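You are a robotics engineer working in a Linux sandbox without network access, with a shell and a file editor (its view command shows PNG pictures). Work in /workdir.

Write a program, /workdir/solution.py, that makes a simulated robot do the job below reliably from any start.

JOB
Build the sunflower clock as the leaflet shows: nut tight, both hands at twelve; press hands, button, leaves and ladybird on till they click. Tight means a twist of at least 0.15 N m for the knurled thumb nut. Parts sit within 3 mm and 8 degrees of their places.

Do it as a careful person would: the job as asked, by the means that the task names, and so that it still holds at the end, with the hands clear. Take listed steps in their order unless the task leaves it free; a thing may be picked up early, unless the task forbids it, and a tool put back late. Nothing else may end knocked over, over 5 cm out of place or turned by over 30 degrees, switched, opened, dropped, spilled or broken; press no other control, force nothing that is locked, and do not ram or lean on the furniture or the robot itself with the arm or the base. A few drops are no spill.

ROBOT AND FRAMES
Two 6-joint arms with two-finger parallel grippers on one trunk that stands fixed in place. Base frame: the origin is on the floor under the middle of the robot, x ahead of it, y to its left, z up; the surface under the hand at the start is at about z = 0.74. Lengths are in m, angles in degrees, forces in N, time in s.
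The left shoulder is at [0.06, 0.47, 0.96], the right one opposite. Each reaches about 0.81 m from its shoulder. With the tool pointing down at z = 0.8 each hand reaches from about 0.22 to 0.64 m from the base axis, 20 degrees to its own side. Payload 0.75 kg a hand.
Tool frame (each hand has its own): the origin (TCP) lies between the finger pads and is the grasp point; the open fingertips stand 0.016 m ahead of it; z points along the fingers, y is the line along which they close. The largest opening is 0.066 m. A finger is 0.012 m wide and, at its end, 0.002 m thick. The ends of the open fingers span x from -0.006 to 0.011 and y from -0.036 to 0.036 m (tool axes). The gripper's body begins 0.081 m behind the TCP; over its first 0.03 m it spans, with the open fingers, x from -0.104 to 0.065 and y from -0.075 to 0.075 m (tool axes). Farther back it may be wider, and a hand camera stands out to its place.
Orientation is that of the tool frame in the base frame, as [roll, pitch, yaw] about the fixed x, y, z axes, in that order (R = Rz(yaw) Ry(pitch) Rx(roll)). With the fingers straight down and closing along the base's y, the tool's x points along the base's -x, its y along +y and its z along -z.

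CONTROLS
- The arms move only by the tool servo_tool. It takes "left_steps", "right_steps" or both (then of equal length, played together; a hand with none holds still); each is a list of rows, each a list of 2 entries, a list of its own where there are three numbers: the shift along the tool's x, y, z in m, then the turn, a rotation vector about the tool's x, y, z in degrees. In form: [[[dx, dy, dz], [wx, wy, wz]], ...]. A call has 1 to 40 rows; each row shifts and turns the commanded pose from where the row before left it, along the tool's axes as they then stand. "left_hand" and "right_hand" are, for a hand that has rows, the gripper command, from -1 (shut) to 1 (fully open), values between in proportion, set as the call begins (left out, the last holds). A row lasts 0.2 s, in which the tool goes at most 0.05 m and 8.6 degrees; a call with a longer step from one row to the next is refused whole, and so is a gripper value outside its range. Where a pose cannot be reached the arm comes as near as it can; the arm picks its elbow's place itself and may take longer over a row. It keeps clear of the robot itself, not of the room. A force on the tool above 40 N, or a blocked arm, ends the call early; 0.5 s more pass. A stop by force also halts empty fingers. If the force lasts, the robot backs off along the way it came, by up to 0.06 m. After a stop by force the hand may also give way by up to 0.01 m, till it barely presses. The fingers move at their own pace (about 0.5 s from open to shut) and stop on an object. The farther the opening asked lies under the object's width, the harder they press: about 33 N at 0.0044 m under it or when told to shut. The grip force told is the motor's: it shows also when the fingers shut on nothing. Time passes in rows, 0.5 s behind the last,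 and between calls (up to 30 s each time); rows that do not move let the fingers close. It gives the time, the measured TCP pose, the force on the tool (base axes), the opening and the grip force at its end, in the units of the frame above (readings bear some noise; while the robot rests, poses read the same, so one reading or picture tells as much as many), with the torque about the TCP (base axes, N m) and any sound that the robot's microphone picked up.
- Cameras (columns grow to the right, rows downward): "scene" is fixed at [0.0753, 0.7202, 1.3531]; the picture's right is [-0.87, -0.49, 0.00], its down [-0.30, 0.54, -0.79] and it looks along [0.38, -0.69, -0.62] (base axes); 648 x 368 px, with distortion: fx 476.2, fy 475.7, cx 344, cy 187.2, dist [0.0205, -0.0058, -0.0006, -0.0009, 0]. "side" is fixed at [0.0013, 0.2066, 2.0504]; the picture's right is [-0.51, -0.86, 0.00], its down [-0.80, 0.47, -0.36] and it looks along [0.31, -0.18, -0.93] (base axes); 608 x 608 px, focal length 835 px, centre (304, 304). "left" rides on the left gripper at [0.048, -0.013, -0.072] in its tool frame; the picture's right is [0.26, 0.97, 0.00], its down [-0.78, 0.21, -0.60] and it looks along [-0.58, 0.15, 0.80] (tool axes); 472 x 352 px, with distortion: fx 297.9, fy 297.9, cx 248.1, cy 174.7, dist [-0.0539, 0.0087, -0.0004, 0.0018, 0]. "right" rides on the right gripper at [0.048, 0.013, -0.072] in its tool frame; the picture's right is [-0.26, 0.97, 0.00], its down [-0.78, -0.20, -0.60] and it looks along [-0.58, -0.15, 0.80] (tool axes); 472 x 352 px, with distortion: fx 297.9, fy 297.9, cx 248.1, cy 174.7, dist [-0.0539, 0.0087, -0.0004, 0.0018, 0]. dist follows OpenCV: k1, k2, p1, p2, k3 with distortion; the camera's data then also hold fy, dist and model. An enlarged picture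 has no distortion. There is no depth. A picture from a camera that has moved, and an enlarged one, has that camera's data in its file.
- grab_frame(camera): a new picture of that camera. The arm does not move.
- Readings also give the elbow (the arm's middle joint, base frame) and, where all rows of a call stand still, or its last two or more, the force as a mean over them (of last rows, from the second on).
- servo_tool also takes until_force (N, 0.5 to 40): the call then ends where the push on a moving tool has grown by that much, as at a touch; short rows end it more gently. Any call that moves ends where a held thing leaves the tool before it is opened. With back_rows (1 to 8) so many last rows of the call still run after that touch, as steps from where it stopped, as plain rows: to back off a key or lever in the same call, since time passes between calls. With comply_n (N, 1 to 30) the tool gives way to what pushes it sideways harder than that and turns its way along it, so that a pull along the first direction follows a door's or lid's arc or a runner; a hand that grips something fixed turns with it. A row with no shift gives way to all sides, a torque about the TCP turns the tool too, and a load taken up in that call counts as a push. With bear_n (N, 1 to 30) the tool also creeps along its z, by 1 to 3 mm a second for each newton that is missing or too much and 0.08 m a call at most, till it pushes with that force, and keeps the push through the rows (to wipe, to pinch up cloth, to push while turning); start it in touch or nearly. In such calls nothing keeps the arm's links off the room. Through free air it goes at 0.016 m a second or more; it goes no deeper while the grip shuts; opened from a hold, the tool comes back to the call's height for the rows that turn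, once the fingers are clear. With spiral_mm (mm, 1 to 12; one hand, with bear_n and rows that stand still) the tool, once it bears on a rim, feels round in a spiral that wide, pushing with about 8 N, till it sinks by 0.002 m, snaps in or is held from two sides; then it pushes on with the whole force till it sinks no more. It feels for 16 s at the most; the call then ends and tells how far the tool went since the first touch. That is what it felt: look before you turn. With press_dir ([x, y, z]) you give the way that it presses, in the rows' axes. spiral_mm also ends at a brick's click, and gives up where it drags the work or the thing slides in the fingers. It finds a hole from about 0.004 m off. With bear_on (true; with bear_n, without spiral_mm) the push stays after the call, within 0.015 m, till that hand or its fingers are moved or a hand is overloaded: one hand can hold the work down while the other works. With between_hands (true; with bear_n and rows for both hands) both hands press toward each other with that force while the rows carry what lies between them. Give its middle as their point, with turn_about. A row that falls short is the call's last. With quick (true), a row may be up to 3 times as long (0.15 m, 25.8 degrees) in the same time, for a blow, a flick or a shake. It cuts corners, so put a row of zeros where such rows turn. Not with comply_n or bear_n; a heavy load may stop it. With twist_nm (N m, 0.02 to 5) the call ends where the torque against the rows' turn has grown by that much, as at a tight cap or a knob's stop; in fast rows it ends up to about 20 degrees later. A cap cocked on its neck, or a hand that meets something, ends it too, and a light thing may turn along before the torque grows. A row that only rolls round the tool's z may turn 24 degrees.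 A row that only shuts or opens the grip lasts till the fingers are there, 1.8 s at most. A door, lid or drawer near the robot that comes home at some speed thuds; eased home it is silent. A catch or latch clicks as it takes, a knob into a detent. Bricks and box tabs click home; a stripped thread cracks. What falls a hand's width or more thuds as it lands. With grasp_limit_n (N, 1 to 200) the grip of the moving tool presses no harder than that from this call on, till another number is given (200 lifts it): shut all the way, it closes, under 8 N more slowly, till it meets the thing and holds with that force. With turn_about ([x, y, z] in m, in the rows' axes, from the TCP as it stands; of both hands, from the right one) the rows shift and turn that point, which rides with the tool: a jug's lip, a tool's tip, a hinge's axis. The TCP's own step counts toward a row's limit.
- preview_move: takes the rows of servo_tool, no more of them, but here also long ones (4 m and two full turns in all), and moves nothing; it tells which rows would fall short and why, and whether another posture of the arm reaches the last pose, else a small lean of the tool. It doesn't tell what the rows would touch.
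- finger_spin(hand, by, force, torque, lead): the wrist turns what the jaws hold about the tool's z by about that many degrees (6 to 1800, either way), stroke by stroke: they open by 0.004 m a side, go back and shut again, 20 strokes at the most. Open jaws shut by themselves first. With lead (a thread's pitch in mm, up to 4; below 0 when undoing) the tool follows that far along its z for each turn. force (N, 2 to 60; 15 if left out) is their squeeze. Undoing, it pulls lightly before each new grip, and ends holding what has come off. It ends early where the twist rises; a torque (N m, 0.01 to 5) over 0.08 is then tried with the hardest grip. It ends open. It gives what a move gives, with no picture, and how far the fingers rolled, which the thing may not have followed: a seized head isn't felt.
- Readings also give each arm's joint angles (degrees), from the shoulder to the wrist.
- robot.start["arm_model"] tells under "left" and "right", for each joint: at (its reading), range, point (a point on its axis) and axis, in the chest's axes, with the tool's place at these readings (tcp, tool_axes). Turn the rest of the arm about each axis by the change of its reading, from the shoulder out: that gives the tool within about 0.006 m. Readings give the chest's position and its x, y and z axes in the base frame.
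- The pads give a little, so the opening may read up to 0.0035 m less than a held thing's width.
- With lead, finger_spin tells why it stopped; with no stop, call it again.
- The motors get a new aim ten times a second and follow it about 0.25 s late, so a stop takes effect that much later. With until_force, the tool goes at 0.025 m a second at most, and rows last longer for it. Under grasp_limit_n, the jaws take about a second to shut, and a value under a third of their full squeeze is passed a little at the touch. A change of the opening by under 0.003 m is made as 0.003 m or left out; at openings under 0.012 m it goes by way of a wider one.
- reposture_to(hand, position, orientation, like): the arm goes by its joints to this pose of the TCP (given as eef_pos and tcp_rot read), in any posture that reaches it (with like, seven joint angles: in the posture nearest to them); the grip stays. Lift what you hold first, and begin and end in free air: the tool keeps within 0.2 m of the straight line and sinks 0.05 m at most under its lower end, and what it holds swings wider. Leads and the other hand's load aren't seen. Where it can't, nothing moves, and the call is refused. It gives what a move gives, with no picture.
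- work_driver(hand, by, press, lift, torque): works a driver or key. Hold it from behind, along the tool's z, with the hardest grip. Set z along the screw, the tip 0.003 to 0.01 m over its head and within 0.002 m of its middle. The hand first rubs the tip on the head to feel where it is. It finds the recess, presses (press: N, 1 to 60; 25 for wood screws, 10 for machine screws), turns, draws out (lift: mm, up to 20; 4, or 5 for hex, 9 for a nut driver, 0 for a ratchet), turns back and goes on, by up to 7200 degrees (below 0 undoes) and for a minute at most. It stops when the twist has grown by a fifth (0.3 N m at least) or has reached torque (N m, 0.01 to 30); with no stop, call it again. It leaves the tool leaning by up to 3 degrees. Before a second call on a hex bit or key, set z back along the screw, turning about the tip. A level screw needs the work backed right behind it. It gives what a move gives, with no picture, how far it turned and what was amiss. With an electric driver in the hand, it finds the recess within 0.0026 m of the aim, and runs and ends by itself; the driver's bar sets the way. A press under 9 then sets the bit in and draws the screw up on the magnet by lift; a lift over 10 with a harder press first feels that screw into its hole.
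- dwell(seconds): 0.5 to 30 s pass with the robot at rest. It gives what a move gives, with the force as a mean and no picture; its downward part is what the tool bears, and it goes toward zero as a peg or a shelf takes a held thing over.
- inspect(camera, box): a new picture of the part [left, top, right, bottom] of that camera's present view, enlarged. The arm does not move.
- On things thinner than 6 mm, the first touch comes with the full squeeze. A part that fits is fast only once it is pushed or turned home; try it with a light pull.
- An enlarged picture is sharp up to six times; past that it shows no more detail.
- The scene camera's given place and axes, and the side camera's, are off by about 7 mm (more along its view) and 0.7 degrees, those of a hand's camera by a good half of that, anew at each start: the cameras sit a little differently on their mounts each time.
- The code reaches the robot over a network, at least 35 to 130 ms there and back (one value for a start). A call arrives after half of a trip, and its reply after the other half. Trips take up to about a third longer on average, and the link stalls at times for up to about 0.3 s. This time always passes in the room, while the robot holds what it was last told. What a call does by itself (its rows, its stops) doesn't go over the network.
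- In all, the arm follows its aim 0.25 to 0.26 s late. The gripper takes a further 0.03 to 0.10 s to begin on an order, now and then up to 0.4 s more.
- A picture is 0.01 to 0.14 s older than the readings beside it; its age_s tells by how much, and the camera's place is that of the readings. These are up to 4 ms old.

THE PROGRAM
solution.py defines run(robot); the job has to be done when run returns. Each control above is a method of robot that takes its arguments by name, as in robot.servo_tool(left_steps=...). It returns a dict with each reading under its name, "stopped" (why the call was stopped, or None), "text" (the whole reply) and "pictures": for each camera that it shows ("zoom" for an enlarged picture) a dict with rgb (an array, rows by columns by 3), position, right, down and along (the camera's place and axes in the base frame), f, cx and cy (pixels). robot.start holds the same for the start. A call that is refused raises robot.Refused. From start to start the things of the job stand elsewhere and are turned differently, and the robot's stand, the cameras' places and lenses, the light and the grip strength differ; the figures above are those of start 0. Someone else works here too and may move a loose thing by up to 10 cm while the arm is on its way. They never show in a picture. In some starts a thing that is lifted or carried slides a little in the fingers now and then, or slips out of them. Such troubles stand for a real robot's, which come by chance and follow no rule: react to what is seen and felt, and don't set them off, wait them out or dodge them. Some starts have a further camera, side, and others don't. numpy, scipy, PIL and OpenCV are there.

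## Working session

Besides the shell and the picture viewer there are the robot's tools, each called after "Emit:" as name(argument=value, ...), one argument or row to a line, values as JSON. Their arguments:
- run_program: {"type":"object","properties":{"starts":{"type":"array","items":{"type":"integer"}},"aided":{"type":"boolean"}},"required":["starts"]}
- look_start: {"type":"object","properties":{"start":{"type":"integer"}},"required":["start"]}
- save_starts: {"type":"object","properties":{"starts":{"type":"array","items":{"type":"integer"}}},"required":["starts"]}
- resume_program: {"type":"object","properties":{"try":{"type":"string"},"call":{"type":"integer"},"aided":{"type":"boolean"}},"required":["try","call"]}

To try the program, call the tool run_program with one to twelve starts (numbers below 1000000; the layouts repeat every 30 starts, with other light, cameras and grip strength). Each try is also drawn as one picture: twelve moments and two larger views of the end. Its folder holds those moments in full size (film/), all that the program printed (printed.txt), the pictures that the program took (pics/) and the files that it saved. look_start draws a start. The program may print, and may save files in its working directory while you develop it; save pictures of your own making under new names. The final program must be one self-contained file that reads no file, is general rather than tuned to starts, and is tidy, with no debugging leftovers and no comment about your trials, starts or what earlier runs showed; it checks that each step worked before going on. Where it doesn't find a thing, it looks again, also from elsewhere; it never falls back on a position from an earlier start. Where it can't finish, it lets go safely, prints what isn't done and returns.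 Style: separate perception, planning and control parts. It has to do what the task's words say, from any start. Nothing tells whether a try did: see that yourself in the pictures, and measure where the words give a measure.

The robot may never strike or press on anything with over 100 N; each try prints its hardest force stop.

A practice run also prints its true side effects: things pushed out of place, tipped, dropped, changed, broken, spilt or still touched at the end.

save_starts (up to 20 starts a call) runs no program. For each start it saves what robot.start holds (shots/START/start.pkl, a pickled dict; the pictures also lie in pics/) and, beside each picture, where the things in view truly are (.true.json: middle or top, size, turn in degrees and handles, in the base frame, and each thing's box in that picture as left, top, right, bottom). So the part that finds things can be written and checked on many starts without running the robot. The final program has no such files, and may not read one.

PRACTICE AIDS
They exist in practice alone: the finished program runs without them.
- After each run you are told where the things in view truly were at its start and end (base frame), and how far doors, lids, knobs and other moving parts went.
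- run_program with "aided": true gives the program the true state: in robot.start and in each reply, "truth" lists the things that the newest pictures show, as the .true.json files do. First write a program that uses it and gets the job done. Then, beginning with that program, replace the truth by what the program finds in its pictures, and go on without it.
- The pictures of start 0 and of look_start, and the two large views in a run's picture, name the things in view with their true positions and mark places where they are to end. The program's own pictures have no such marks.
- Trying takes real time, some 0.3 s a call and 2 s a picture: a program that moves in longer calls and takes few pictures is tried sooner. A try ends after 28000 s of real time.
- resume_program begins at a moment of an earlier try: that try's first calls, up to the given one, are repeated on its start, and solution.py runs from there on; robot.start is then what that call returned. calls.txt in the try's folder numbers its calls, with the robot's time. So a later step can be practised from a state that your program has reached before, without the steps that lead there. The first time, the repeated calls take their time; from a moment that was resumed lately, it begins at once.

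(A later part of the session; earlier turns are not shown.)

```bash
cd /workdir; ls src dev; wc -l src/*; cat dev/build.sh; cat src/50_job.py
```

```text
dev:
F.json
P.json
a4.py
an.py
build.sh
cal1.py
cal2.py
calib.py
common.py
e1.py
e2.py
e3.py
e4.py
e5.py
hook.py
lay.py
lg.py
mont.py
nw.py
ov.py
params.py
plot.py
show.sh
sum.sh
tr.py
track_old.py
x0.py
x1.py
x2.py
x3.py
x4.py
xbase.py
xnut.py

src:
00_head.py
10_kit.py
20_track.py
22_colour.py
25_scene.py
30_kin.py
35_plan.py
40_arm.py
50_job.py
   260 src/00_head.py
   197 src/10_kit.py
   317 src/20_track.py
   128 src/22_colour.py
   400 src/25_scene.py
    75 src/30_kin.py
   317 src/35_plan.py
   251 src/40_arm.py
   552 src/50_job.py
  2497 total
#!/bin/bash
# usage: dev/build.sh [experiment.py]
cd /workdir
if [ -z "$1" ]; then cat src/*.py > solution.py; else cat src/*.py dev/common.py dev/hook.py "$1" > solution.py; fi
python3 -m py_compile solution.py && wc -l solution.py


# =============================================================================
# Control: finding, carrying and setting down
# =============================================================================

class Setback(Exception):
    """A step has not worked; the text says how."""


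def require(condition, complaint):
    if not condition:
        raise Setback(complaint)


class Handler:
    """Finds the parts, and moves them about on the table."""
    REST = (0.30, 0.50, 1.05)
    VIEWPOINTS = ([(0.40, 0.28, 1.03), (0.22, 0.30, 1.03), (0.22, 0.10, 1.03), (0.38, 0.12, 1.03),
                   (0.42, 0.18, 0.97, 90), (0.28, 0.06, 0.93, 20), (0.24, 0.20, 1.03, 60)],
                  [(0.30, 0.38, 1.03), (0.30, 0.20, 1.03, -30), (0.42, 0.05, 1.03), (0.20, 0.02, 1.03),
                   (0.30, 0.25, 1.0, 60)])
    SOFT_GRIP = 14

    def __init__(self, robot):
        self.ear = Ear()
        self.arms = [Arm(robot, side, self.ear) for side in ('left', 'right')]
        self.scene = Scene(self.arms)
        self.planner = None
        self.origins = {}

    def other(self, arm):
        return self.arms[arm is self.arms[0]]

    def calibrate(self, arm):
        """Finds how the camera sits on the hand. If the fingers do not show well, it tries over another background."""
        for viewpoint in (*self.VIEWPOINTS[0][:2], self.REST):
            seen = []
            for gap, slack in ((FULL_OPENING, 4), (25 * MM, 1)):
                arm.set_gap(gap)
                seen.append(self.scene.calibrate(arm, slack))
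            if all(seen):
                return
            arm.glide(Planner.viewpoint(arm, *viewpoint))
        raise Setback(f'the {arm.side} camera does not show the fingers well')

    def tour(self, viewpoints, look):
        for arm in self.arms:
            for viewpoint in viewpoints:
                arm.glide(Planner.viewpoint(arm, *viewpoint))
                look(arm)
            arm.glide(Planner.viewpoint(arm, *self.REST))

    def survey(self):
        """Looks for all loose parts afresh. While one is in doubt it looks on top of the others, and from elsewhere."""
        scene = self.scene
        for arm in self.arms:
            self.rest(arm)
            arm.set_gap(FULL_OPENING)
        scene.forget_loose()
        looks = (scene.spot, scene.spot_aloft) if self.planner else (scene.spot,)
        for viewpoints, look in itertools.product(self.VIEWPOINTS, looks):
            if scene.doubtful():
                self.tour(viewpoints, look)
        require(scene.stalk.certainty, 'the stalk is not to be seen')
        scene.biases_known = True
        scene.map_strangers()
        scene.review_clock()
        self.planner = self.planner or Planner(scene)

    def travel(self, arm, goal, load=None):
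        arm.rebase(arm.joints + arm.lead)
        arm.reset(arm.bias)
        arm.follow(self.planner.way(arm, goal, load))
        require(not arm.reply['stopped'] and norm(arm.pose[:3, 3] - goal[:3, 3]) < 0.03, 'a move has ended early')

    def rest(self, arm):
        goal = Planner.viewpoint(arm, *self.REST)
        if self.planner is None:
            arm.glide(goal)
        elif norm(arm.pose[:3, 3] - goal[:3, 3]) > 0.05:
            self.travel(arm, goal)

    def sight(self, arm, part, doubt):
        return self.scene.sight(arm, part, doubt) or self.scene.sight(arm, part, 2.5 * doubt)

    def approach(self, part, move):
        """Brings the open fingers to their place at a resting part."""
        arm, name = move.arm, part.kind.name
        self.rest(self.other(arm))
        self.travel(arm, backed(part.pose @ move.hold, 0.07))
        arm.set_gap(opening_for(move.pinch))
        require(self.sight(arm, part, 10 * MM) and self.scene.keeps_turn(arm, part), f'the {name} is not where it was')
        arm.settle(backed(part.pose @ move.hold, 0.022), FINGERTIPS, 2 * MM, 5 * MM)
        require(self.sight(arm, part, 3 * MM), f'the {name} is lost from sight')
        for _ in range(4):
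            arm.settle(part.pose @ move.hold, FINGERTIPS, 0.9 * MM, MM)
            self.sight(arm, part, 2 * MM)
            error = apply(inverse(part.pose @ move.hold) @ arm.pose, FINGERTIPS) - FINGERTIPS
            if np.abs(error).max() < 1.3 * MM:
                break

    def take(self, part, move, force=None):
        """Closes the fingers on a resting part."""
        arm = move.arm
        self.approach(part, move)
        arm.grip(force or (self.SOFT_GRIP if move.pinch.width > 45 else 200))
        require(-6 < arm.gap / MM - move.pinch.width < 3, f'the fingers have missed the {part.kind.name}')
        self.scene.sight(arm, part, 3 * MM, tool_slack=floating(0.1, 0.05))
        self.origins[part] = replace(move, hold=inverse(part.pose) @ arm.pose, goal=part.pose)
        part.frame.attach(arm.tool)

    def holds(self, arm, part):
        return arm.gap / MM > 0.6 * self.origins[part].pinch.width

    def check_hold(self, arm, part):
        """Measures the part in the fingers, where it may have slid."""
        require(self.holds(arm, part), f'the {part.kind.name} has slipped out')
        require(any(self.scene.sight_held(arm, part, doubt * MM) for doubt in (2, 6)), f'the {part.kind.name} has slid')

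    def pick(self, part, move):
        self.take(part, move)
        move.arm.glide(shifted(move.arm.pose, 0.03 * UP))
        self.check_hold(move.arm, part)

    def set_down(self, part, move):
        arm = move.arm
        arm.glide(shifted(move.goal @ inverse(part.frame.local), -0.004 * UP), 0.3, free=False)
        arm.set_gap(opening_for(move.pinch))
        part.lay_flat()
        arm.glide(shifted(backed(arm.pose, 0.04), 0.01 * UP))

    def shift(self, part, move):
        """Carries the part to the goal; the stalk is slid there once it bears other parts."""
        require(move, f'there is no way to move the {part.kind.name}')
        if self.scene.riding(part.frame):
            self.take(part, move)
        else:
            self.pick(part, move)
            self.travel(move.arm, shifted(move.goal @ inverse(part.frame.local), 0.02 * UP), part)
            self.check_hold(move.arm, part)
        self.set_down(part, move)
        require(self.sight(move.arm, part, 6 * MM), f'the {part.kind.name} does not lie where it was put')

    def drag(self, part, move):
        """Drags the part by its hole. It swings round on the way, so it has to be looked for afterwards."""
        require(move, f'the {part.kind.name} lies out of reach')
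        arm = move.arm
        self.approach(part, move)
        arm.set_gap(0)
        arm.dip(FINGERTIPS, 8 * MM, free=False)
        arm.glide(shifted(move.goal @ move.hold, -8 * MM * UP), 0.2, free=False)
        arm.glide(shifted(arm.pose, 0.03 * UP), 0.5)
        part.frame.local = move.goal
        self.survey()

    def relay(self, part):
        """Moves the part to a place from which it can be built in, or nearer to that."""
        if self.planner.is_under_deck(part):
            self.drag(part, self.planner.hooking(part))
            return
        move = self.planner.parking(part, may_displace=part.radius > 0.05)
        require(move, f'there is no place for the {part.kind.name}')
        covered = footprint(part.kind, move.goal)
        for other in self.planner.waiting():
            if other is not part and self.planner.gap(other, covered) < 5 * MM:
                self.shift(other, self.planner.parking(other, [covered]))
        self.shift(part, move)

    def make_room(self, margin):
        for part in self.planner.waiting():
            if is_aloft(part.pose) or self.planner.gap(part, clock_footprint(self.planner.site, part.kind)) < margin:
                self.relay(part)

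    def place_stalk(self, kind):
        """Sees to it that the stalk lies where the hands can do that step, with room for the clock."""
        planner, stalk = self.planner, self.scene.stalk
        for _ in range(4):
            if planner.stalk_is_handy(kind):
                break
            planner.choose_site()
            self.make_room(planner.CLOCK_MARGIN)
            move = planner.transfer(stalk, [planner.site], (0, 15, 25, 33))
            if self.scene.riding(stalk.frame) or (move and move.cost < 14):
                self.shift(stalk, move)
            else:
                self.relay(stalk)
        require(planner.stalk_is_handy(kind), 'the stalk lies out of reach')
        planner.site = stalk.pose
        self.make_room(planner.CLOCK_MARGIN / 2)

    def post_lookout(self, arm, part, busy):
        """Brings the hand to where it sees the part's seat from the side, clear of the other hand's poses."""
        target = apply(self.scene.stalk.pose @ part.kind.seat_pose(), 0.015 * UP)
        arm.set_gap(FULL_OPENING)
        move = self.planner.lookout(arm, target, [self.other(arm).pose, *busy])
        require(move, 'the clock lies out of reach')
        self.travel(arm, move.goal)
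        self.scene.sight(arm, self.scene.stalk, 6 * MM, lying(0.5, 0.3))

    def inspect_seat(self, part):
        """Measures a part that was left on its post from both sides; returns whether it is seated."""
        for arm in self.arms:
            self.post_lookout(arm, part, [])
        if not self.scene.find_on_post(self.arms, part):
            part.forget()
            raise Setback(f'the {part.kind.name} is not on its post')
        return part.check_seat(self.ear.clicked)

    def stays_on_post(self, arm, part):
        """Whether a part that the hand has brought is threaded on its post, and is not to be taken off again."""
        if part is self.scene.stalk:
            return False
        from_table = self.origins[part].goal[2, 3] < TABLE_Z + 6 * MM
        gate = part.kind.gates[-1] if from_table and self.holds(arm, part) else part.kind.tip
        return self.scene.is_past(part, gate * MM)

    def let_go(self, arm):
        """Frees the hand: a part on its post or on the table stays there, any other goes back to where it lay."""
        for part in self.scene.riding(arm.tool):
            origin = self.origins[part]
            if self.stays_on_post(arm, part):
                part.frame.attach(self.scene.stalk.frame)
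            elif not self.holds(arm, part):
                part.forget()
            elif part.pose[2, 3] < TABLE_Z + 6 * MM:
                part.lay_flat()
            else:
                part.frame.local = inverse(origin.hold)
                arm.follow(self.planner.way(arm, shifted(origin.goal @ origin.hold, 0.02 * UP), part))
                self.set_down(part, origin)
        arm.set_gap(min(arm.gap + 10 * MM, FULL_OPENING))
        arm.glide(backed(arm.pose, np.clip(TABLE_Z + 0.05 - arm.pose[2, 3], 0, 0.04)))
        arm.glide(shifted(arm.pose, UP * max(TABLE_Z + 0.14 - arm.pose[2, 3], 0)))


# =============================================================================
# Control: putting a part on its post
# =============================================================================

class Fitting:
    """One hand brings a part to its seat on the stalk while the other looks on from the side."""
    PRESSES = (20, 26, 30)

    def __init__(self, handler, part, move):
        self.handler, self.scene, self.stalk, self.ear = handler, handler.scene, handler.scene.stalk, handler.ear
        self.part, self.kind, self.move = part, part.kind, move
        self.arm, self.observer = move.arm, handler.other(move.arm)
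        self.seat = inverse(self.stalk.pose) @ move.goal

    def offset(self):
        """Where the part is from its seat."""
        return step_between(self.stalk.pose @ self.seat, self.part.pose)

    def height(self):
        return self.seat[2, 3] + self.offset()[2]

    def hole(self):
        """The foot of the part's hole in the tool's frame."""
        return self.part.frame.local[:3, 3]

    def hover(self, height):
        """The tool's pose that has the part over its seat, at that height on the stalk."""
        return self.stalk.pose @ shifted(self.seat, (height - self.seat[2, 3]) * UP) @ inverse(self.part.frame.local)

    def miss(self):
        """The sideways shift that brings the hole onto the post's axis."""
        return apply(self.hover(self.height()), self.hole()) - self.part.pose[:3, 3]

    def guesses(self, doubt):
        """Other ways in which the part may sit in the hand: swung about the fingertips, or along the line of sight."""
        held = self.part.frame.local
        if self.kind in (RING, DIAL):
            return [pose_of(FINGERTIPS, turn((0, angle * DEG, 0))) @ pose_of(-FINGERTIPS) @ held
                    for angle in (np.arange(-12, 12, 2.5) if doubt > 1 else (2, -2, -4, -6))]
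        away = unit(self.hole() - self.arm.camera.local[:3, 3])
        return [shifted(held, depth * MM * away) for depth in ((1.7, -1.7, 3.5, -3.5) if doubt > 1 else ())]

    def look(self, doubts=(0.4, 2)):
        """Measures the part against the clock; a hand that has lost the clock from sight looks for it again."""
        arms = (self.arm, self.observer)
        for doubt in doubts:
            witnesses = self.scene.watch(arms, self.part, floating(doubt, 2 * doubt), self.guesses(doubt))
            if len(witnesses) == 2 and witnesses[self.arm] > 0.55:
                break
            for arm in set(arms).difference(witnesses):
                self.scene.sight(arm, self.stalk, 12 * MM, lying(0.5, 0.3) if witnesses else None)
        yaw = yaw_of(inverse(self.stalk.pose @ self.seat) @ self.part.pose)
        self.seat = self.seat @ flat_pose(0, 0, 0, yaw - self.kind.misturn(yaw))
        require(self.handler.holds(self.arm, self.part), f'the {self.kind.name} has slipped out')
        require(witnesses or self.ear.clicked, f'the {self.kind.name} is lost from sight')

    def run(self):
        handler, part, arm = self.handler, self.part, self.arm
        if part.loose:
            handler.pick(part, self.move)
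            handler.travel(arm, self.hover((self.kind.tip + 18) * MM), part)
            handler.check_hold(arm, part)
            require(handler.sight(arm, self.stalk, 10 * MM), 'the stalk is not where it was')
        else:
            handler.take(part, self.move)
        handler.post_lookout(self.observer, part, [self.hover(self.seat[2, 3])])
        self.look((2, 3))
        for gate in self.kind.gates:
            self.pass_gate(gate * MM)
        self.lower()
        if self.kind.clicks and not self.ear.clicked:
            self.press_home()
        self.release()

    def pass_gate(self, gate):
        """Takes the part down past a tip or a shoulder of the post, feeling for the hole where it is nearly in."""
        dipped = False
        for _ in range(8):
            if self.scene.is_past(self.part, gate):
                return
            dipped = not (dipped and norm(self.miss()) < 1.8 * MM)
            if dipped:
                self.aim(gate)
                self.arm.dip(self.hole(), self.height() - gate + 6 * MM, free=False)
            else:
                self.arm.dip(self.hole(), self.height() - gate + 5 * MM, free=False)
                self.arm.feel(self.hole(), self.miss(), 1.5 * MM, self.height() - gate + 2 * MM)
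            self.look()
        require(self.scene.is_past(self.part, gate), f'the {self.kind.name} does not go on')

    def aim(self, gate):
        """Brings the hole just above the gate, to where a dip of the arm takes it through."""
        for _ in range(5):
            above, way = self.height() - gate, self.arm.dip_way(self.hole())
            lands_off = norm((self.miss() - above * way)[:2])
            on_target = 0.5 * MM < above < 8 * MM and lands_off < 0.8 * MM and norm(self.offset()[3:]) < 2.5 * DEG
            if on_target or self.scene.is_past(self.part, gate):
                return
            if above < MM:
                self.arm.dip(self.hole(), above - 3 * MM)
            goal = shifted(self.hover(gate), -(6 if above > 10 * MM else 3) * MM * way)
            self.arm.settle(goal, self.hole(), 0.6 * MM, 1.8 * MM)
            self.look()

    def lower(self):
        """Takes the part down bit by bit till it rests, and turns it the right way."""
        rest, last_gate = self.kind.rest * MM, self.kind.gates[-1] * MM
        for _ in range(4):
            if self.height() < rest + 2.5 * MM and abs(self.offset()[5]) < 1.5 * DEG:
                return
            descent = np.clip(self.height() - rest + 2 * MM, 0, 10 * MM)
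            self.arm.glide(self.hover(self.height() - descent), 0.25, free=False)
            self.look()
            require(self.scene.is_past(self.part, last_gate + MM), f'the {self.kind.name} does not go down')

    def square_up(self):
        """Grips a hub anew if it sits askew between the fingers, as it would turn under the press."""
        part, arm, square = self.part, self.arm, self.kind.pinches[0]
        bearing = yaw_of(inverse(part.pose) @ arm.pose @ HANGING)
        skew = wrap(bearing - square.bearing * DEG, np.pi)
        if self.kind.has_hub and abs(skew) > 4 * DEG:
            part.frame.attach(self.stalk.frame)
            arm.set_gap(opening_for(square))
            arm.settle(part.pose @ hold_of(replace(square, bearing=(bearing - skew) / DEG), 0), FINGERTIPS, MM, MM)
            arm.grip()
            part.frame.attach(arm.tool)
            self.look((2, 3))
            self.lower()

    def press_home(self):
        """Presses ever harder till the part clicks, even if the hand pulls it out again as it lets up."""
        self.ear.forget()
        self.square_up()
        for force in self.PRESSES:
            if not self.ear.last_sound:
                self.arm.press(force)
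                self.look()

    def release(self):
        """Lets go, and measures where the part has come to rest."""
        self.part.frame.attach(self.stalk.frame)
        self.arm.set_gap((self.move.pinch.width + 8) * MM)
        self.arm.glide(shifted(self.arm.pose, 0.03 * UP), 0.5)
        self.scene.find_on_post((self.arm, self.observer), self.part)
        self.part.check_seat(self.ear.clicked)

    def push_from_above(self):
        """Presses on top of a part that lies right but is not clicked. Without a grip, nothing pulls it out again."""
        arm, kind = self.arm, self.kind
        top = Pinch(0, 0, kind.solids[0].top / MM + 3, self.move.pinch.bearing, self.move.pinch.width)
        self.handler.approach(self.part, replace(self.move, pinch=top, hold=hold_of(top, 0)))
        arm.set_gap(8 * MM if kind.has_hub else 0)
        arm.dip(FINGERTIPS, 4 * MM, free=False)
        for force in self.PRESSES:
            if not self.ear.clicked:
                arm.press(force)
        arm.glide(shifted(arm.pose, 0.03 * UP), 0.5)


# =============================================================================
# Control: running the nut down
# =============================================================================

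class Tightening:
    """One hand holds the stalk by its stem, and the other turns the nut, stroke by stroke."""
    STROKES = 24
    SWING = 135 * DEG
    TWISTS = (0.25, 0.25, 0.25, 0.25, 0.22, 0.2, 0.18)

    def __init__(self, handler):
        self.handler, self.scene = handler, handler.scene
        self.stalk, self.nut = self.scene.stalk, self.scene.parts[NUT]
        stem = apply(self.stalk.pose, np.array([STEM_END.x, STEM_END.y, 0]) * MM)
        self.holder, self.turner = sorted(handler.arms, key=lambda arm: norm(arm.kinematics.shoulder - stem))

    def look(self):
        arms, nut = (self.turner, self.holder), self.nut
        for _ in range(2):
            if self.scene.watch(arms, nut, [0.3, 0.3, 1, 0.3, 0.3, 5]):
                nut.frame.anchor = nut.on_post(NUT.seat[2] * MM + np.clip(self.gap(), 0, NUT.thread * MM))
                return
            for arm in arms:
                self.scene.sight(arm, self.stalk, 10 * MM)
        raise Setback('the thumb nut is lost from sight')

    def gap(self):
        """How far the nut is from the disc."""
        return self.nut.frame.local[2, 3] - NUT.seat[2] * MM

    def round_nut(self, yaw):
        """The tool's pose that has the nut between the fingertips."""
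        hold = hold_of(Pinch(0, 0, max(3 - self.gap() / MM, 1.5), 0, 26), 0)
        return flat_pose(*self.nut.pose[:3, 3], yaw) @ hold

    def centre(self):
        turner = self.turner
        for _ in range(3):
            self.look()
            goal = self.round_nut(yaw_of(turner.pose @ HANGING))
            miss = norm(apply(goal, FINGERTIPS) - apply(turner.pose, FINGERTIPS))
            turner.settle(goal, FINGERTIPS, MM, 1.2 * MM)
            if miss < 5 * MM:
                return

    def stroke(self, twist):
        """Turns the nut as far as the wrist goes; returns whether that twist has stopped it almost at once."""
        turner = self.turner
        turner.roll_to(-self.SWING)
        self.centre()
        turner.grip()
        if turner.gap > 20 * MM:
            turner.roll_to(self.SWING, twist_nm=twist)
        stopped = turner.gap > 20 * MM and 'torque' in (turner.reply['stopped'] or '')
        turner.set_gap(40 * MM)
        return stopped and turner.joints[5] < 45 * DEG - self.SWING

    def run_down(self):
        """Turns the nut till it is tight. Once it is down, less twist is asked by and by, as the fingers may slip."""
        twists = list(self.TWISTS)
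        for _ in range(self.STROKES):
            if self.stroke(twists[0]) and self.gap() < 1.5 * MM:
                return
            if self.gap() < 0.7 * MM:
                twists = twists[1:] or twists
        raise Setback('the thumb nut does not get tight')

    def run(self):
        handler, holder, turner = self.handler, self.holder, self.turner
        handler.take(self.stalk, Move(0, holder, STEM_END, hold_of(STEM_END, 42)), handler.SOFT_GRIP)
        facing = bearing_of(turner.kinematics.shoulder - self.nut.pose[:3, 3])
        handler.travel(turner, shifted(self.round_nut(facing), 0.06 * UP))
        turner.set_gap(40 * MM)
        require(self.scene.sight(turner, self.stalk, 6 * MM, lying(0.5, 0.3)), 'the stalk is not where it was')
        turner.settle(shifted(self.round_nut(facing), 0.015 * UP), FINGERTIPS, 2 * MM, 4 * MM)
        self.run_down()
        self.nut.frame.local = self.nut.frame.anchor = self.nut.on_post(NUT.seat[2] * MM)
        for arm in (turner, holder):
            handler.let_go(arm)


# =============================================================================
# Control: the job
# =============================================================================

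class Job:
    SETBACKS = 14

    def __init__(self, robot):
        self.handler = Handler(robot)
        self.scene = self.handler.scene
        self.tight = False

    def undone(self):
        return [kind for kind in STEPS if not self.scene.parts[kind].seated or (kind is NUT and not self.tight)]

    def build_in(self, part):
        handler = self.handler
        require(part.certainty, f'the {part.kind.name} is not to be seen')
        for attempt in range(4):
            move = handler.planner.mounting(part)
            if not part.loose or (move and move.cost < 7 + 2 * attempt):
                break
            handler.relay(part)
        for _ in range(4):
            if part.seated or (not part.loose and handler.inspect_seat(part)):
                return
            move = handler.planner.mounting(part)
            require(move, f'the {part.kind.name} lies out of reach')
            if not part.loose and part.kind.clicks and part.lies_right(3):
                Fitting(handler, part, move).push_from_above()
            else:
                Fitting(handler, part, move).run()
        require(part.seated, f'the {part.kind.name} is not home')

    def step(self, kind):
        part = self.scene.parts[kind]
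        self.handler.place_stalk(kind)
        if part.seated:
            Tightening(self.handler).run()
            self.tight = True
        else:
            self.build_in(part)
        self.handler.ear.forget()

    @staticmethod
    def attempt(action, *arguments):
        """Runs the action and returns whether it went well. No fault may keep the hands from letting go afterwards."""
        try:
            action(*arguments)
        except Exception as trouble:
            print(f'Setback: {trouble}.')
            return False
        return True

    def build(self):
        self.handler.survey()
        while self.undone():
            self.step(self.undone()[0])

    def run(self):
        handler = self.handler
        for arm in handler.arms:
            self.attempt(handler.calibrate, arm)
        for _ in range(self.SETBACKS):
            if self.attempt(self.build):
                break
            for arm in handler.arms:
                self.attempt(handler.let_go, arm)
        for arm in handler.arms:
            self.attempt(handler.rest, arm)
        undone = ', '.join(kind.name for kind in self.undone())
        print(f'Not done: {undone}.' if undone else 'The clock is built.')


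def run(robot):
    Job(robot).run()
```

```bash
cd /workdir; cat src/35_plan.py
```

```text
# =============================================================================
# Planning: grips, places and ways
# =============================================================================

@dataclass
class Move:
    """One arm takes a part and sets it down at the goal, a pose on the table or on the stalk."""
    cost: float
    arm: object
    pinch: Pinch
    hold: np.ndarray        # the tool's pose in the part's frame
    goal: np.ndarray = None


def hold_of(pinch, tilt):
    """The tool's pose in the part's frame; a tilt leans the camera's side down, which lengthens the reach."""
    over = flat_pose(*np.array([pinch.x, pinch.y, pinch.z]) * MM, pinch.bearing * DEG)
    lean = pose_of(np.sin(tilt * DEG) * np.array([-4, 0, 5]) * MM, turn((0, tilt * DEG, 0)))
    return over @ lean @ HANGING @ pose_of(-FINGERTIPS)


def opening_for(pinch):
    return (pinch.width + (11 if pinch.width > 45 else 18)) * MM


def footprint(kind, pose):
    return apply(pose, kind.rim)


def bulk(pose):
    """Points spread over the body and the wrist of a hand at that pose."""
    body = itertools.product(np.linspace(-104, 66, 6), np.linspace(-75, 75, 5), (-81, -130))
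    return apply(pose, np.array([*body, *box_corners((-40, 40), (-40, 40), (-40, -170, -210))]) * MM)


def deck_gap(pose, opening):
    """How much nearer the robot would let a hand come to its deck, whose edge runs along y."""
    half = np.array([(2, opening / 2 / MM + 4, -26), (-4, 54, -72), (3, 54, -92), (34, 6, -87), (15, 24, -162)]) * MM
    beyond = apply(pose, np.vstack([half, half * [1, -1, 1]]))[:, ::2] - DECK_EDGE
    return (norm(np.maximum(beyond, 0)) + np.minimum(beyond.max(1), 0)).min() - 15 * MM


def clock_footprint(pose, waiting=LADYBIRD):
    """The table that the clock covers by the time that the waiting part is built in."""
    spread = [kind for kind in (RING, LEAVES) if kind is RING or STEPS.index(kind) < STEPS.index(waiting)]
    return np.vstack([footprint(STALK, pose)] + [footprint(kind, pose @ kind.seat_pose()) for kind in spread])


def room_map(point_sets):
    """For each cell of the table, how far it is from the nearest of the points."""
    free = np.ones(MAP_SHAPE, np.uint8)
    for points in point_sets:
        free[cells_of(points)] = 0
    return cv2.distanceTransform(free, cv2.DIST_L2, 5) * CELL


def shortfall(value, wanted, step):
    return (np.maximum(wanted - value, 0) / step) ** 2


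def cheapest(moves):
    return min((move for move in moves if np.isfinite(move.cost)), key=lambda move: move.cost, default=None)


class Planner:
    """Chooses where the clock is built, which hand takes a part and how, and where parts wait.

    It only uses the table within the outline of where the kit lay at first, and takes a leaning card to stand
    right behind that.
    """
    FINGERS = {side: (finger_shape(side), finger_root(side)) for side in (-1, 1)}
    EASY_REACH, FAR_REACH = 0.54, 0.57
    STRANGER_HEIGHTS = (0.02, 0.04, 0.06)
    CLOCK_MARGIN = 16 * MM
    TILTS = (0, 15, 25, 33, 40, 46, 52)

    def __init__(self, scene):
        self.scene, self.arms = scene, scene.arms
        points = np.vstack([footprint(part.kind, part.pose)[:, :2] for part in scene.known()])
        self.area = ConvexHull(points).equations
        ys = np.arange(-0.45, 0.6, 0.015)
        far = self.area[self.area[:, 0] > 0.7]
        xs = (-(np.outer(ys, far[:, 1]) + far[:, 2]) / far[:, 0]).min(1).clip(0.55, points[:, 0].max()) + 0.025
        foot = np.c_[xs, ys, np.full(len(ys), TABLE_Z)]
        self.card = np.vstack([foot + (0.5 * height, 0, height) for height in np.arange(0, 0.27, 0.02)])
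        self.stem_side = 1 if scene.parts[LEAVES].pose[1, 3] >= 0 else -1
        self.site = scene.stalk.pose

    # -- what a pose costs --------------------------------------------------------------------------------------------

    def obstacles(self, without=None, riders=False):
        """Points on all that stands about but one part, and but what rides on that unless asked for."""
        strangers = self.scene.strangers
        columns = [np.c_[strangers, np.full(len(strangers), TABLE_Z + h)] for h in self.STRANGER_HEIGHTS]
        left_out = [without, *(self.scene.riding(without.frame) if without and not riders else ())]
        parts = [footprint(part.kind, part.pose) for part in self.scene.known() if part not in left_out]
        return np.vstack([self.card, *columns, *parts])

    def clearance(self, arm, pose, opening, obstacles):
        """How far the hand at that pose stays from the obstacles, and its body from the table and the robot's deck."""
        points = apply(inverse(pose), obstacles[norm(obstacles - pose[:3, 3]) < 0.2])
        gaps = [apply(pose, block.corners)[:, 2] - TABLE_Z + 5 * MM for block in (PALM, CAMERA_HOUSING)]
        gaps += [block.distance(points) for block in (PALM, CAMERA_HOUSING)]
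        for side, blocks in self.FINGERS.items():
            gaps += [block.distance(points - [0, side * opening / 2, 0]) for block in blocks]
        return min(np.concatenate(gaps).min(), deck_gap(arm.as_read(pose), opening))

    @staticmethod
    def strain(arm, pose):
        """Grows as the arm nears the end of its reach or has to roll its forearm."""
        joints = arm.kinematics.rough_posture(pose) - arm.bias * [0, 1, 1, 0, 0, 0]
        leeway = arm.kinematics.leeway(joints)
        sideways = abs(pose[:3, 2] @ heading(bearing_of(pose[:3, 3] - arm.kinematics.shoulder) + np.pi / 2))
        roll = np.arctan2(sideways, abs(np.sin(joints[4])) + 0.1)
        if leeway < -1 * DEG or roll > 55 * DEG:
            return np.inf
        return shortfall(leeway, 15 * DEG, 6 * DEG) + shortfall(leeway, 5 * DEG, 2 * DEG) + (roll / (40 * DEG)) ** 2

    def cost(self, arm, pose, opening, obstacles):
        strain = self.strain(arm, pose)
        if np.isinf(strain):
            return strain
        clearance = self.clearance(arm, pose, opening, obstacles)
        return strain + shortfall(clearance, 14 * MM, 8 * MM) + shortfall(clearance, 3 * MM, 2 * MM)

    def grips(self, part, tilts):
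        """The ways to take the part, the best first."""
        obstacles, moves = self.obstacles(part, riders=True), []
        probes = footprint(part.kind, part.pose)[::len(part.kind.rim) // 12]
        hiders = [other for other in self.scene.known() if other not in self.scene.group(part)]
        covers = [footprint(rider.kind, rider.frame.local)[:, :2] / MM for rider in self.scene.riding(part.frame)]
        pinches = [p for p in part.kind.pinches if all(norm(cover - (p.x, p.y)).min() > 25 for cover in covers)]
        for arm, pinch, tilt in itertools.product(self.arms, pinches, tilts):
            hold = hold_of(pinch, tilt)
            cost = self.cost(arm, part.pose @ hold, opening_for(pinch), obstacles) + (tilt / 25) ** 2 + pinch.cost
            if np.isfinite(cost):
                unseen = hidden(probes, apply(part.pose @ hold, arm.camera.local[:3, 3]), hiders).mean()
                moves.append(Move(cost + 4 * unseen, arm, pinch, hold))
        return sorted(moves, key=lambda move: move.cost)

    def transfer(self, part, goals, tilts):
        """The best way to bring the part to one of the goals with a single grip."""
        obstacles, grips, moves = self.obstacles(part), self.grips(part, tilts), []
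        for arm in self.arms:
            for grip in [grip for grip in grips if grip.arm is arm][:1 if part.kind.period == 0 else None]:
                moves += [replace(grip, goal=goal, cost=grip.cost + self.cost(
                    arm, goal @ grip.hold, grip.pinch.width * MM + 6 * MM, obstacles)) for goal in goals]
        return cheapest(moves)

    def mounting(self, part):
        """The best way to take the part and put it on the stalk."""
        seat = self.scene.stalk.pose @ part.kind.seat_pose()
        goals = [seat @ flat_pose(0, 0, 0, angle * DEG) for angle in range(0, 360, part.kind.period or 15)]
        return self.transfer(part, goals, (0, 12, 22) if part.kind in (RING, DIAL) else (0,))

    def is_under_deck(self, part):
        """Whether a part with a hub lies along the robot's deck, so near it that no hand can close on the hub."""
        near = part.kind.has_hub and part.pose[0, 3] < DECK_EDGE[0] + 0.06
        return near and all(grip.cost > 12 for grip in self.grips(part, self.TILTS))

    def hooking(self, part):
        """The best way to drag the part away from the deck, with a corner of the shut fingertips in its hole."""
        obstacles, moves = self.obstacles(part), []
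        for arm, bearing in itertools.product(self.arms, range(-45, 46, 15)):
            pinch = Pinch(0, 0, part.kind.solids[0].top / MM + 2, bearing - yaw_of(part.pose) / DEG, 0)
            hold, goal = hold_of(pinch, 42), shifted(part.pose, 0.05 * heading(bearing * DEG))
            cost = sum(self.cost(arm, pose @ hold, opening_for(pinch), obstacles) for pose in (part.pose, goal))
            moves.append(Move(cost + (bearing / 30) ** 2, arm, pinch, hold, goal))
        return cheapest(moves)

    # -- places on the table ------------------------------------------------------------------------------------------

    def overhang(self, points):
        return (points[..., :2] @ self.area[:, :2].T + self.area[:, 2]).max((-1, -2))

    def waiting(self):
        return [part for part in self.scene.known() if part.loose and part is not self.scene.stalk]

    @staticmethod
    def gap(part, points):
        return look_up(room_map([points]), footprint(part.kind, part.pose)).min()

    def awkwardness(self, pose):
        """Small where both hands reach straight down on the shaft, and the hand on the leaves' side along the stem."""
        reach = max(self.reaches(pose, NUT).values())
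        stem = self.stem_side * wrap(yaw_of(pose) - np.pi / 2)
        stem_end = apply(pose, (0, STEM_END.y * MM, 0))
        return (shortfall(-reach, -0.53, 0.02) + (wrap(stem - 103 * DEG) / (7 * DEG)) ** 2
                + shortfall(stem_end[0], 0.28, 0.01))

    def reaches(self, site, kind):
        """How far each arm has to reach for the part's place on a clock that lies there."""
        seat = apply(site, np.array(kind.seat or (0, 0, 0)) * MM)
        return {arm: norm((seat - arm.kinematics.shoulder)[:2]) for arm in self.arms}

    def stalk_is_handy(self, kind):
        """Whether the stalk lies well for that step. After the nut, one hand's reach is enough."""
        if STEPS.index(kind) > STEPS.index(NUT):
            return min(self.reaches(self.scene.stalk.pose, kind).values()) < self.FAR_REACH
        return self.awkwardness(self.scene.stalk.pose) < 5

    def choose_site(self):
        """Where the stalk is to lie: handy, and with few parts in the way."""
        rooms = {part: room_map([footprint(part.kind, part.pose)]) for part in self.waiting()}
        strangers = room_map([self.scene.strangers])

        def cost(pose):
            moved = sum(1 + (part.radius / 0.05) ** 2 for part, room in rooms.items()
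                        if look_up(room, clock_footprint(pose, part.kind)).min() < self.CLOCK_MARGIN)
            return (self.awkwardness(pose) + moved + shortfall(-self.overhang(footprint(STALK, pose)), -5 * MM, 7 * MM)
                    + shortfall(look_up(strangers, clock_footprint(pose)).min(), 0.03, 5 * MM))

        sites = [flat_pose(x, y, TABLE_Z, self.stem_side * stem * DEG + np.pi / 2) for x in np.arange(0.28, 0.395, 0.01)
                 for y in np.arange(-0.05, 0.055, 0.01) for stem in (98, 103, 108)]
        self.site = min((site for site in sites if self.awkwardness(site) < 1.5), key=cost)

    def builders(self, kind):
        """The arms that reach the part's place on the clock."""
        reaches = self.reaches(self.site, kind)
        return [arm for arm in self.arms if reaches[arm] < max(min(reaches.values()), self.FAR_REACH) + MM]

    def parking(self, part, reserved=(), may_displace=False):
        """The best way to set the part down at a free place, from which it can be built in or is nearer to that."""
        kind, others = part.kind, [other for other in self.scene.known() if other not in self.scene.group(part)]
        small = [other for other in others if may_displace and other.radius < 0.04 and other.loose]
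        kept = [footprint(other.kind, other.pose) for other in others if other not in small]
        room = room_map([*kept, self.scene.strangers, *reserved])
        if kind is not STALK:
            room = np.minimum(room, room_map([clock_footprint(self.site, kind)]) - self.CLOCK_MARGIN + 5 * MM)
        small_rooms = [room_map([footprint(other.kind, other.pose)]) for other in small]
        places = np.array([(x, y, TABLE_Z) for x in np.arange(0.2, 0.65, 0.012) for y in np.arange(-0.35, 0.5, 0.012)])
        places = places[self.overhang(places[:, None]) < 0]
        outline = kind.rim[::max(1, len(kind.rim) // 150)]
        pinched = np.mean([(pinch.x, pinch.y, 0) for pinch in kind.pinches], axis=0) * MM
        wanted = 0.012 if part.radius > 0.05 else 0.028
        grips, obstacles, moves = self.grips(part, self.TILTS), self.obstacles(part), []
        for arm in self.arms:
            shoulder = arm.kinematics.shoulder
            for grip in [grip for grip in grips if grip.arm is arm][:5]:
                for spin in (0,) if kind.period == 0 else (0, -25, 25):
                    yaws = (yaw_of(part.pose) + spin * DEG + np.arctan2(*(places - shoulder).T[1::-1])
                            - bearing_of(part.pose[:3, 3] - shoulder))
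                    turns = Rotation.from_rotvec(np.outer(yaws, UP)).as_matrix()
                    wrist = backed(grip.hold, arm.kinematics.lengths[2])[:3, 3]
                    points, fingertips, wrists = (places[:, None] + np.einsum('nij,kj->nki', turns, local)
                                                  for local in (outline, [pinched], [wrist]))
                    reach = np.min([norm((fingertips[:, 0] - builder.kinematics.shoulder)[:, :2])
                                    for builder in self.builders(kind)], axis=0)
                    gap = look_up(room, points).min(1)
                    costs = (np.maximum(reach - self.EASY_REACH, 0) / 0.01 + shortfall(gap, wanted, 8 * MM)
                             + np.where(gap < 6 * MM, np.inf, 0) + shortfall(-self.overhang(points), 0, 6 * MM)
                             + sum(2.0 * (look_up(other, points).min(1) < wanted) for other in small_rooms)
                             + shortfall(places[:, 0], 0.285, 0.015) + norm(places - part.pose[:3, 3]) / 0.1)
                    stretch = norm(wrists[:, 0] - shoulder)
                    ranks = costs + shortfall(-stretch, -0.55, 0.015) + shortfall(stretch, 0.3, 0.03)
                    for best in np.argsort(ranks)[:4]:
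                        goal = pose_of(places[best], turns[best])
                        cost = self.cost(arm, goal @ grip.hold, opening_for(grip.pinch), obstacles)
                        moves.append(replace(grip, goal=goal, cost=grip.cost + costs[best] + cost))
        return cheapest(moves)

    # -- ways ---------------------------------------------------------------------------------------------------------

    def way(self, arm, goal, load=None):
        """Joint angles that go up, across and down to the goal, as low as is clear of everything."""
        obstacles = np.vstack([self.obstacles(load), *(bulk(other.pose) for other in self.arms if other is not arm)])
        carried = load and Block(apply(load.frame.local, load.hull) / MM)
        low_points = np.vstack([FINGERTIPS[None]] + ([carried.corners] if load else []))

        def raised(pose, height):
            return shifted(pose, UP * max(0, TABLE_Z + height - apply(pose, low_points)[:, 2].min()))

        def clearance(joints):
            pose = arm.true_pose(joints)
            gap = self.clearance(arm, pose, arm.gap, obstacles)
            return min(gap, carried.distance(apply(inverse(pose), obstacles)).min()) if load else gap

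        options = []
        for height, timing in itertools.product((0.045, 0.075, 0.135) if load else (0.135,), (1, 0.35, 3)):
            rise, above = arm.line(raised(arm.pose, height)), raised(goal, height)
            first, last = rise[-1], arm.joints_for(above)
            across = []
            for share in np.linspace(0, 1, int(np.abs((last - first) / [1, 1, 2, 3, 3, 3]).max() / (4 * DEG)) + 2)[1:]:
                joints = first + (last - first) * np.r_[[share] * 5, share ** timing]
                pose = arm.true_pose(joints)
                level = (1 - share) * arm.true_pose(first)[2, 3] + share * above[2, 3]
                across.append(arm.joints_for(shifted(pose, UP * (level - pose[2, 3])), joints))
            gap = min(clearance(joints) for joints in across)
            options.append((min(gap, 15 * MM), -len(options), rise + across + arm.line(goal, across[-1])))
            if gap >= 15 * MM:
                break
        return max(options)[2]

    def lookout(self, arm, target, busy):
        """The move to where the camera sees the target from the side, clear of the other hand at its busy poses."""
        obstacles = np.vstack([self.obstacles(), *map(bulk, busy)])
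        hiders = [body for body in self.scene.hiders() if body not in arm.bodies]
        probes = target + np.c_[circle(0.012, 8), np.zeros(8)]
        options = []
        for swing, distance, dip in itertools.product(range(-45, 46, 15), (0.29, 0.32, 0.35), (20, 28)):
            toward = heading(bearing_of(arm.kinematics.shoulder - target) + swing * DEG)
            rotation = turn(UP * bearing_of(toward)) @ turn((0, 20 * DEG, 0)) @ HANGING[:3, :3]
            camera = target + distance * (np.cos(dip * DEG) * toward + np.sin(dip * DEG) * UP)
            pose = pose_of(camera - rotation @ (arm.camera.local[:3, 3] * [1, 0, 1]), rotation)
            cramped = shortfall(self.clearance(arm, pose, FULL_OPENING, obstacles), 30 * MM, 10 * MM)
            options.append(Move(self.strain(arm, pose) + cramped + 3 * hidden(probes, camera, hiders).mean()
                                + (swing / 45) ** 2 + (distance - 0.29) / 0.05 + (dip - 20) / 8, arm, None, None, pose))
        return cheapest(options)

    @staticmethod
    def viewpoint(arm, x, y, z, inward=0, tilt=-10):
        """A pose that faces ahead or so many degrees inward, with y counted toward the arm's own side."""
        side = np.sign(arm.kinematics.shoulder[1])
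        lean = pose_of(rotation=turn((0, tilt * DEG, 0)))
        return flat_pose(x, side * y, z, np.pi - side * inward * DEG) @ lean @ HANGING
```

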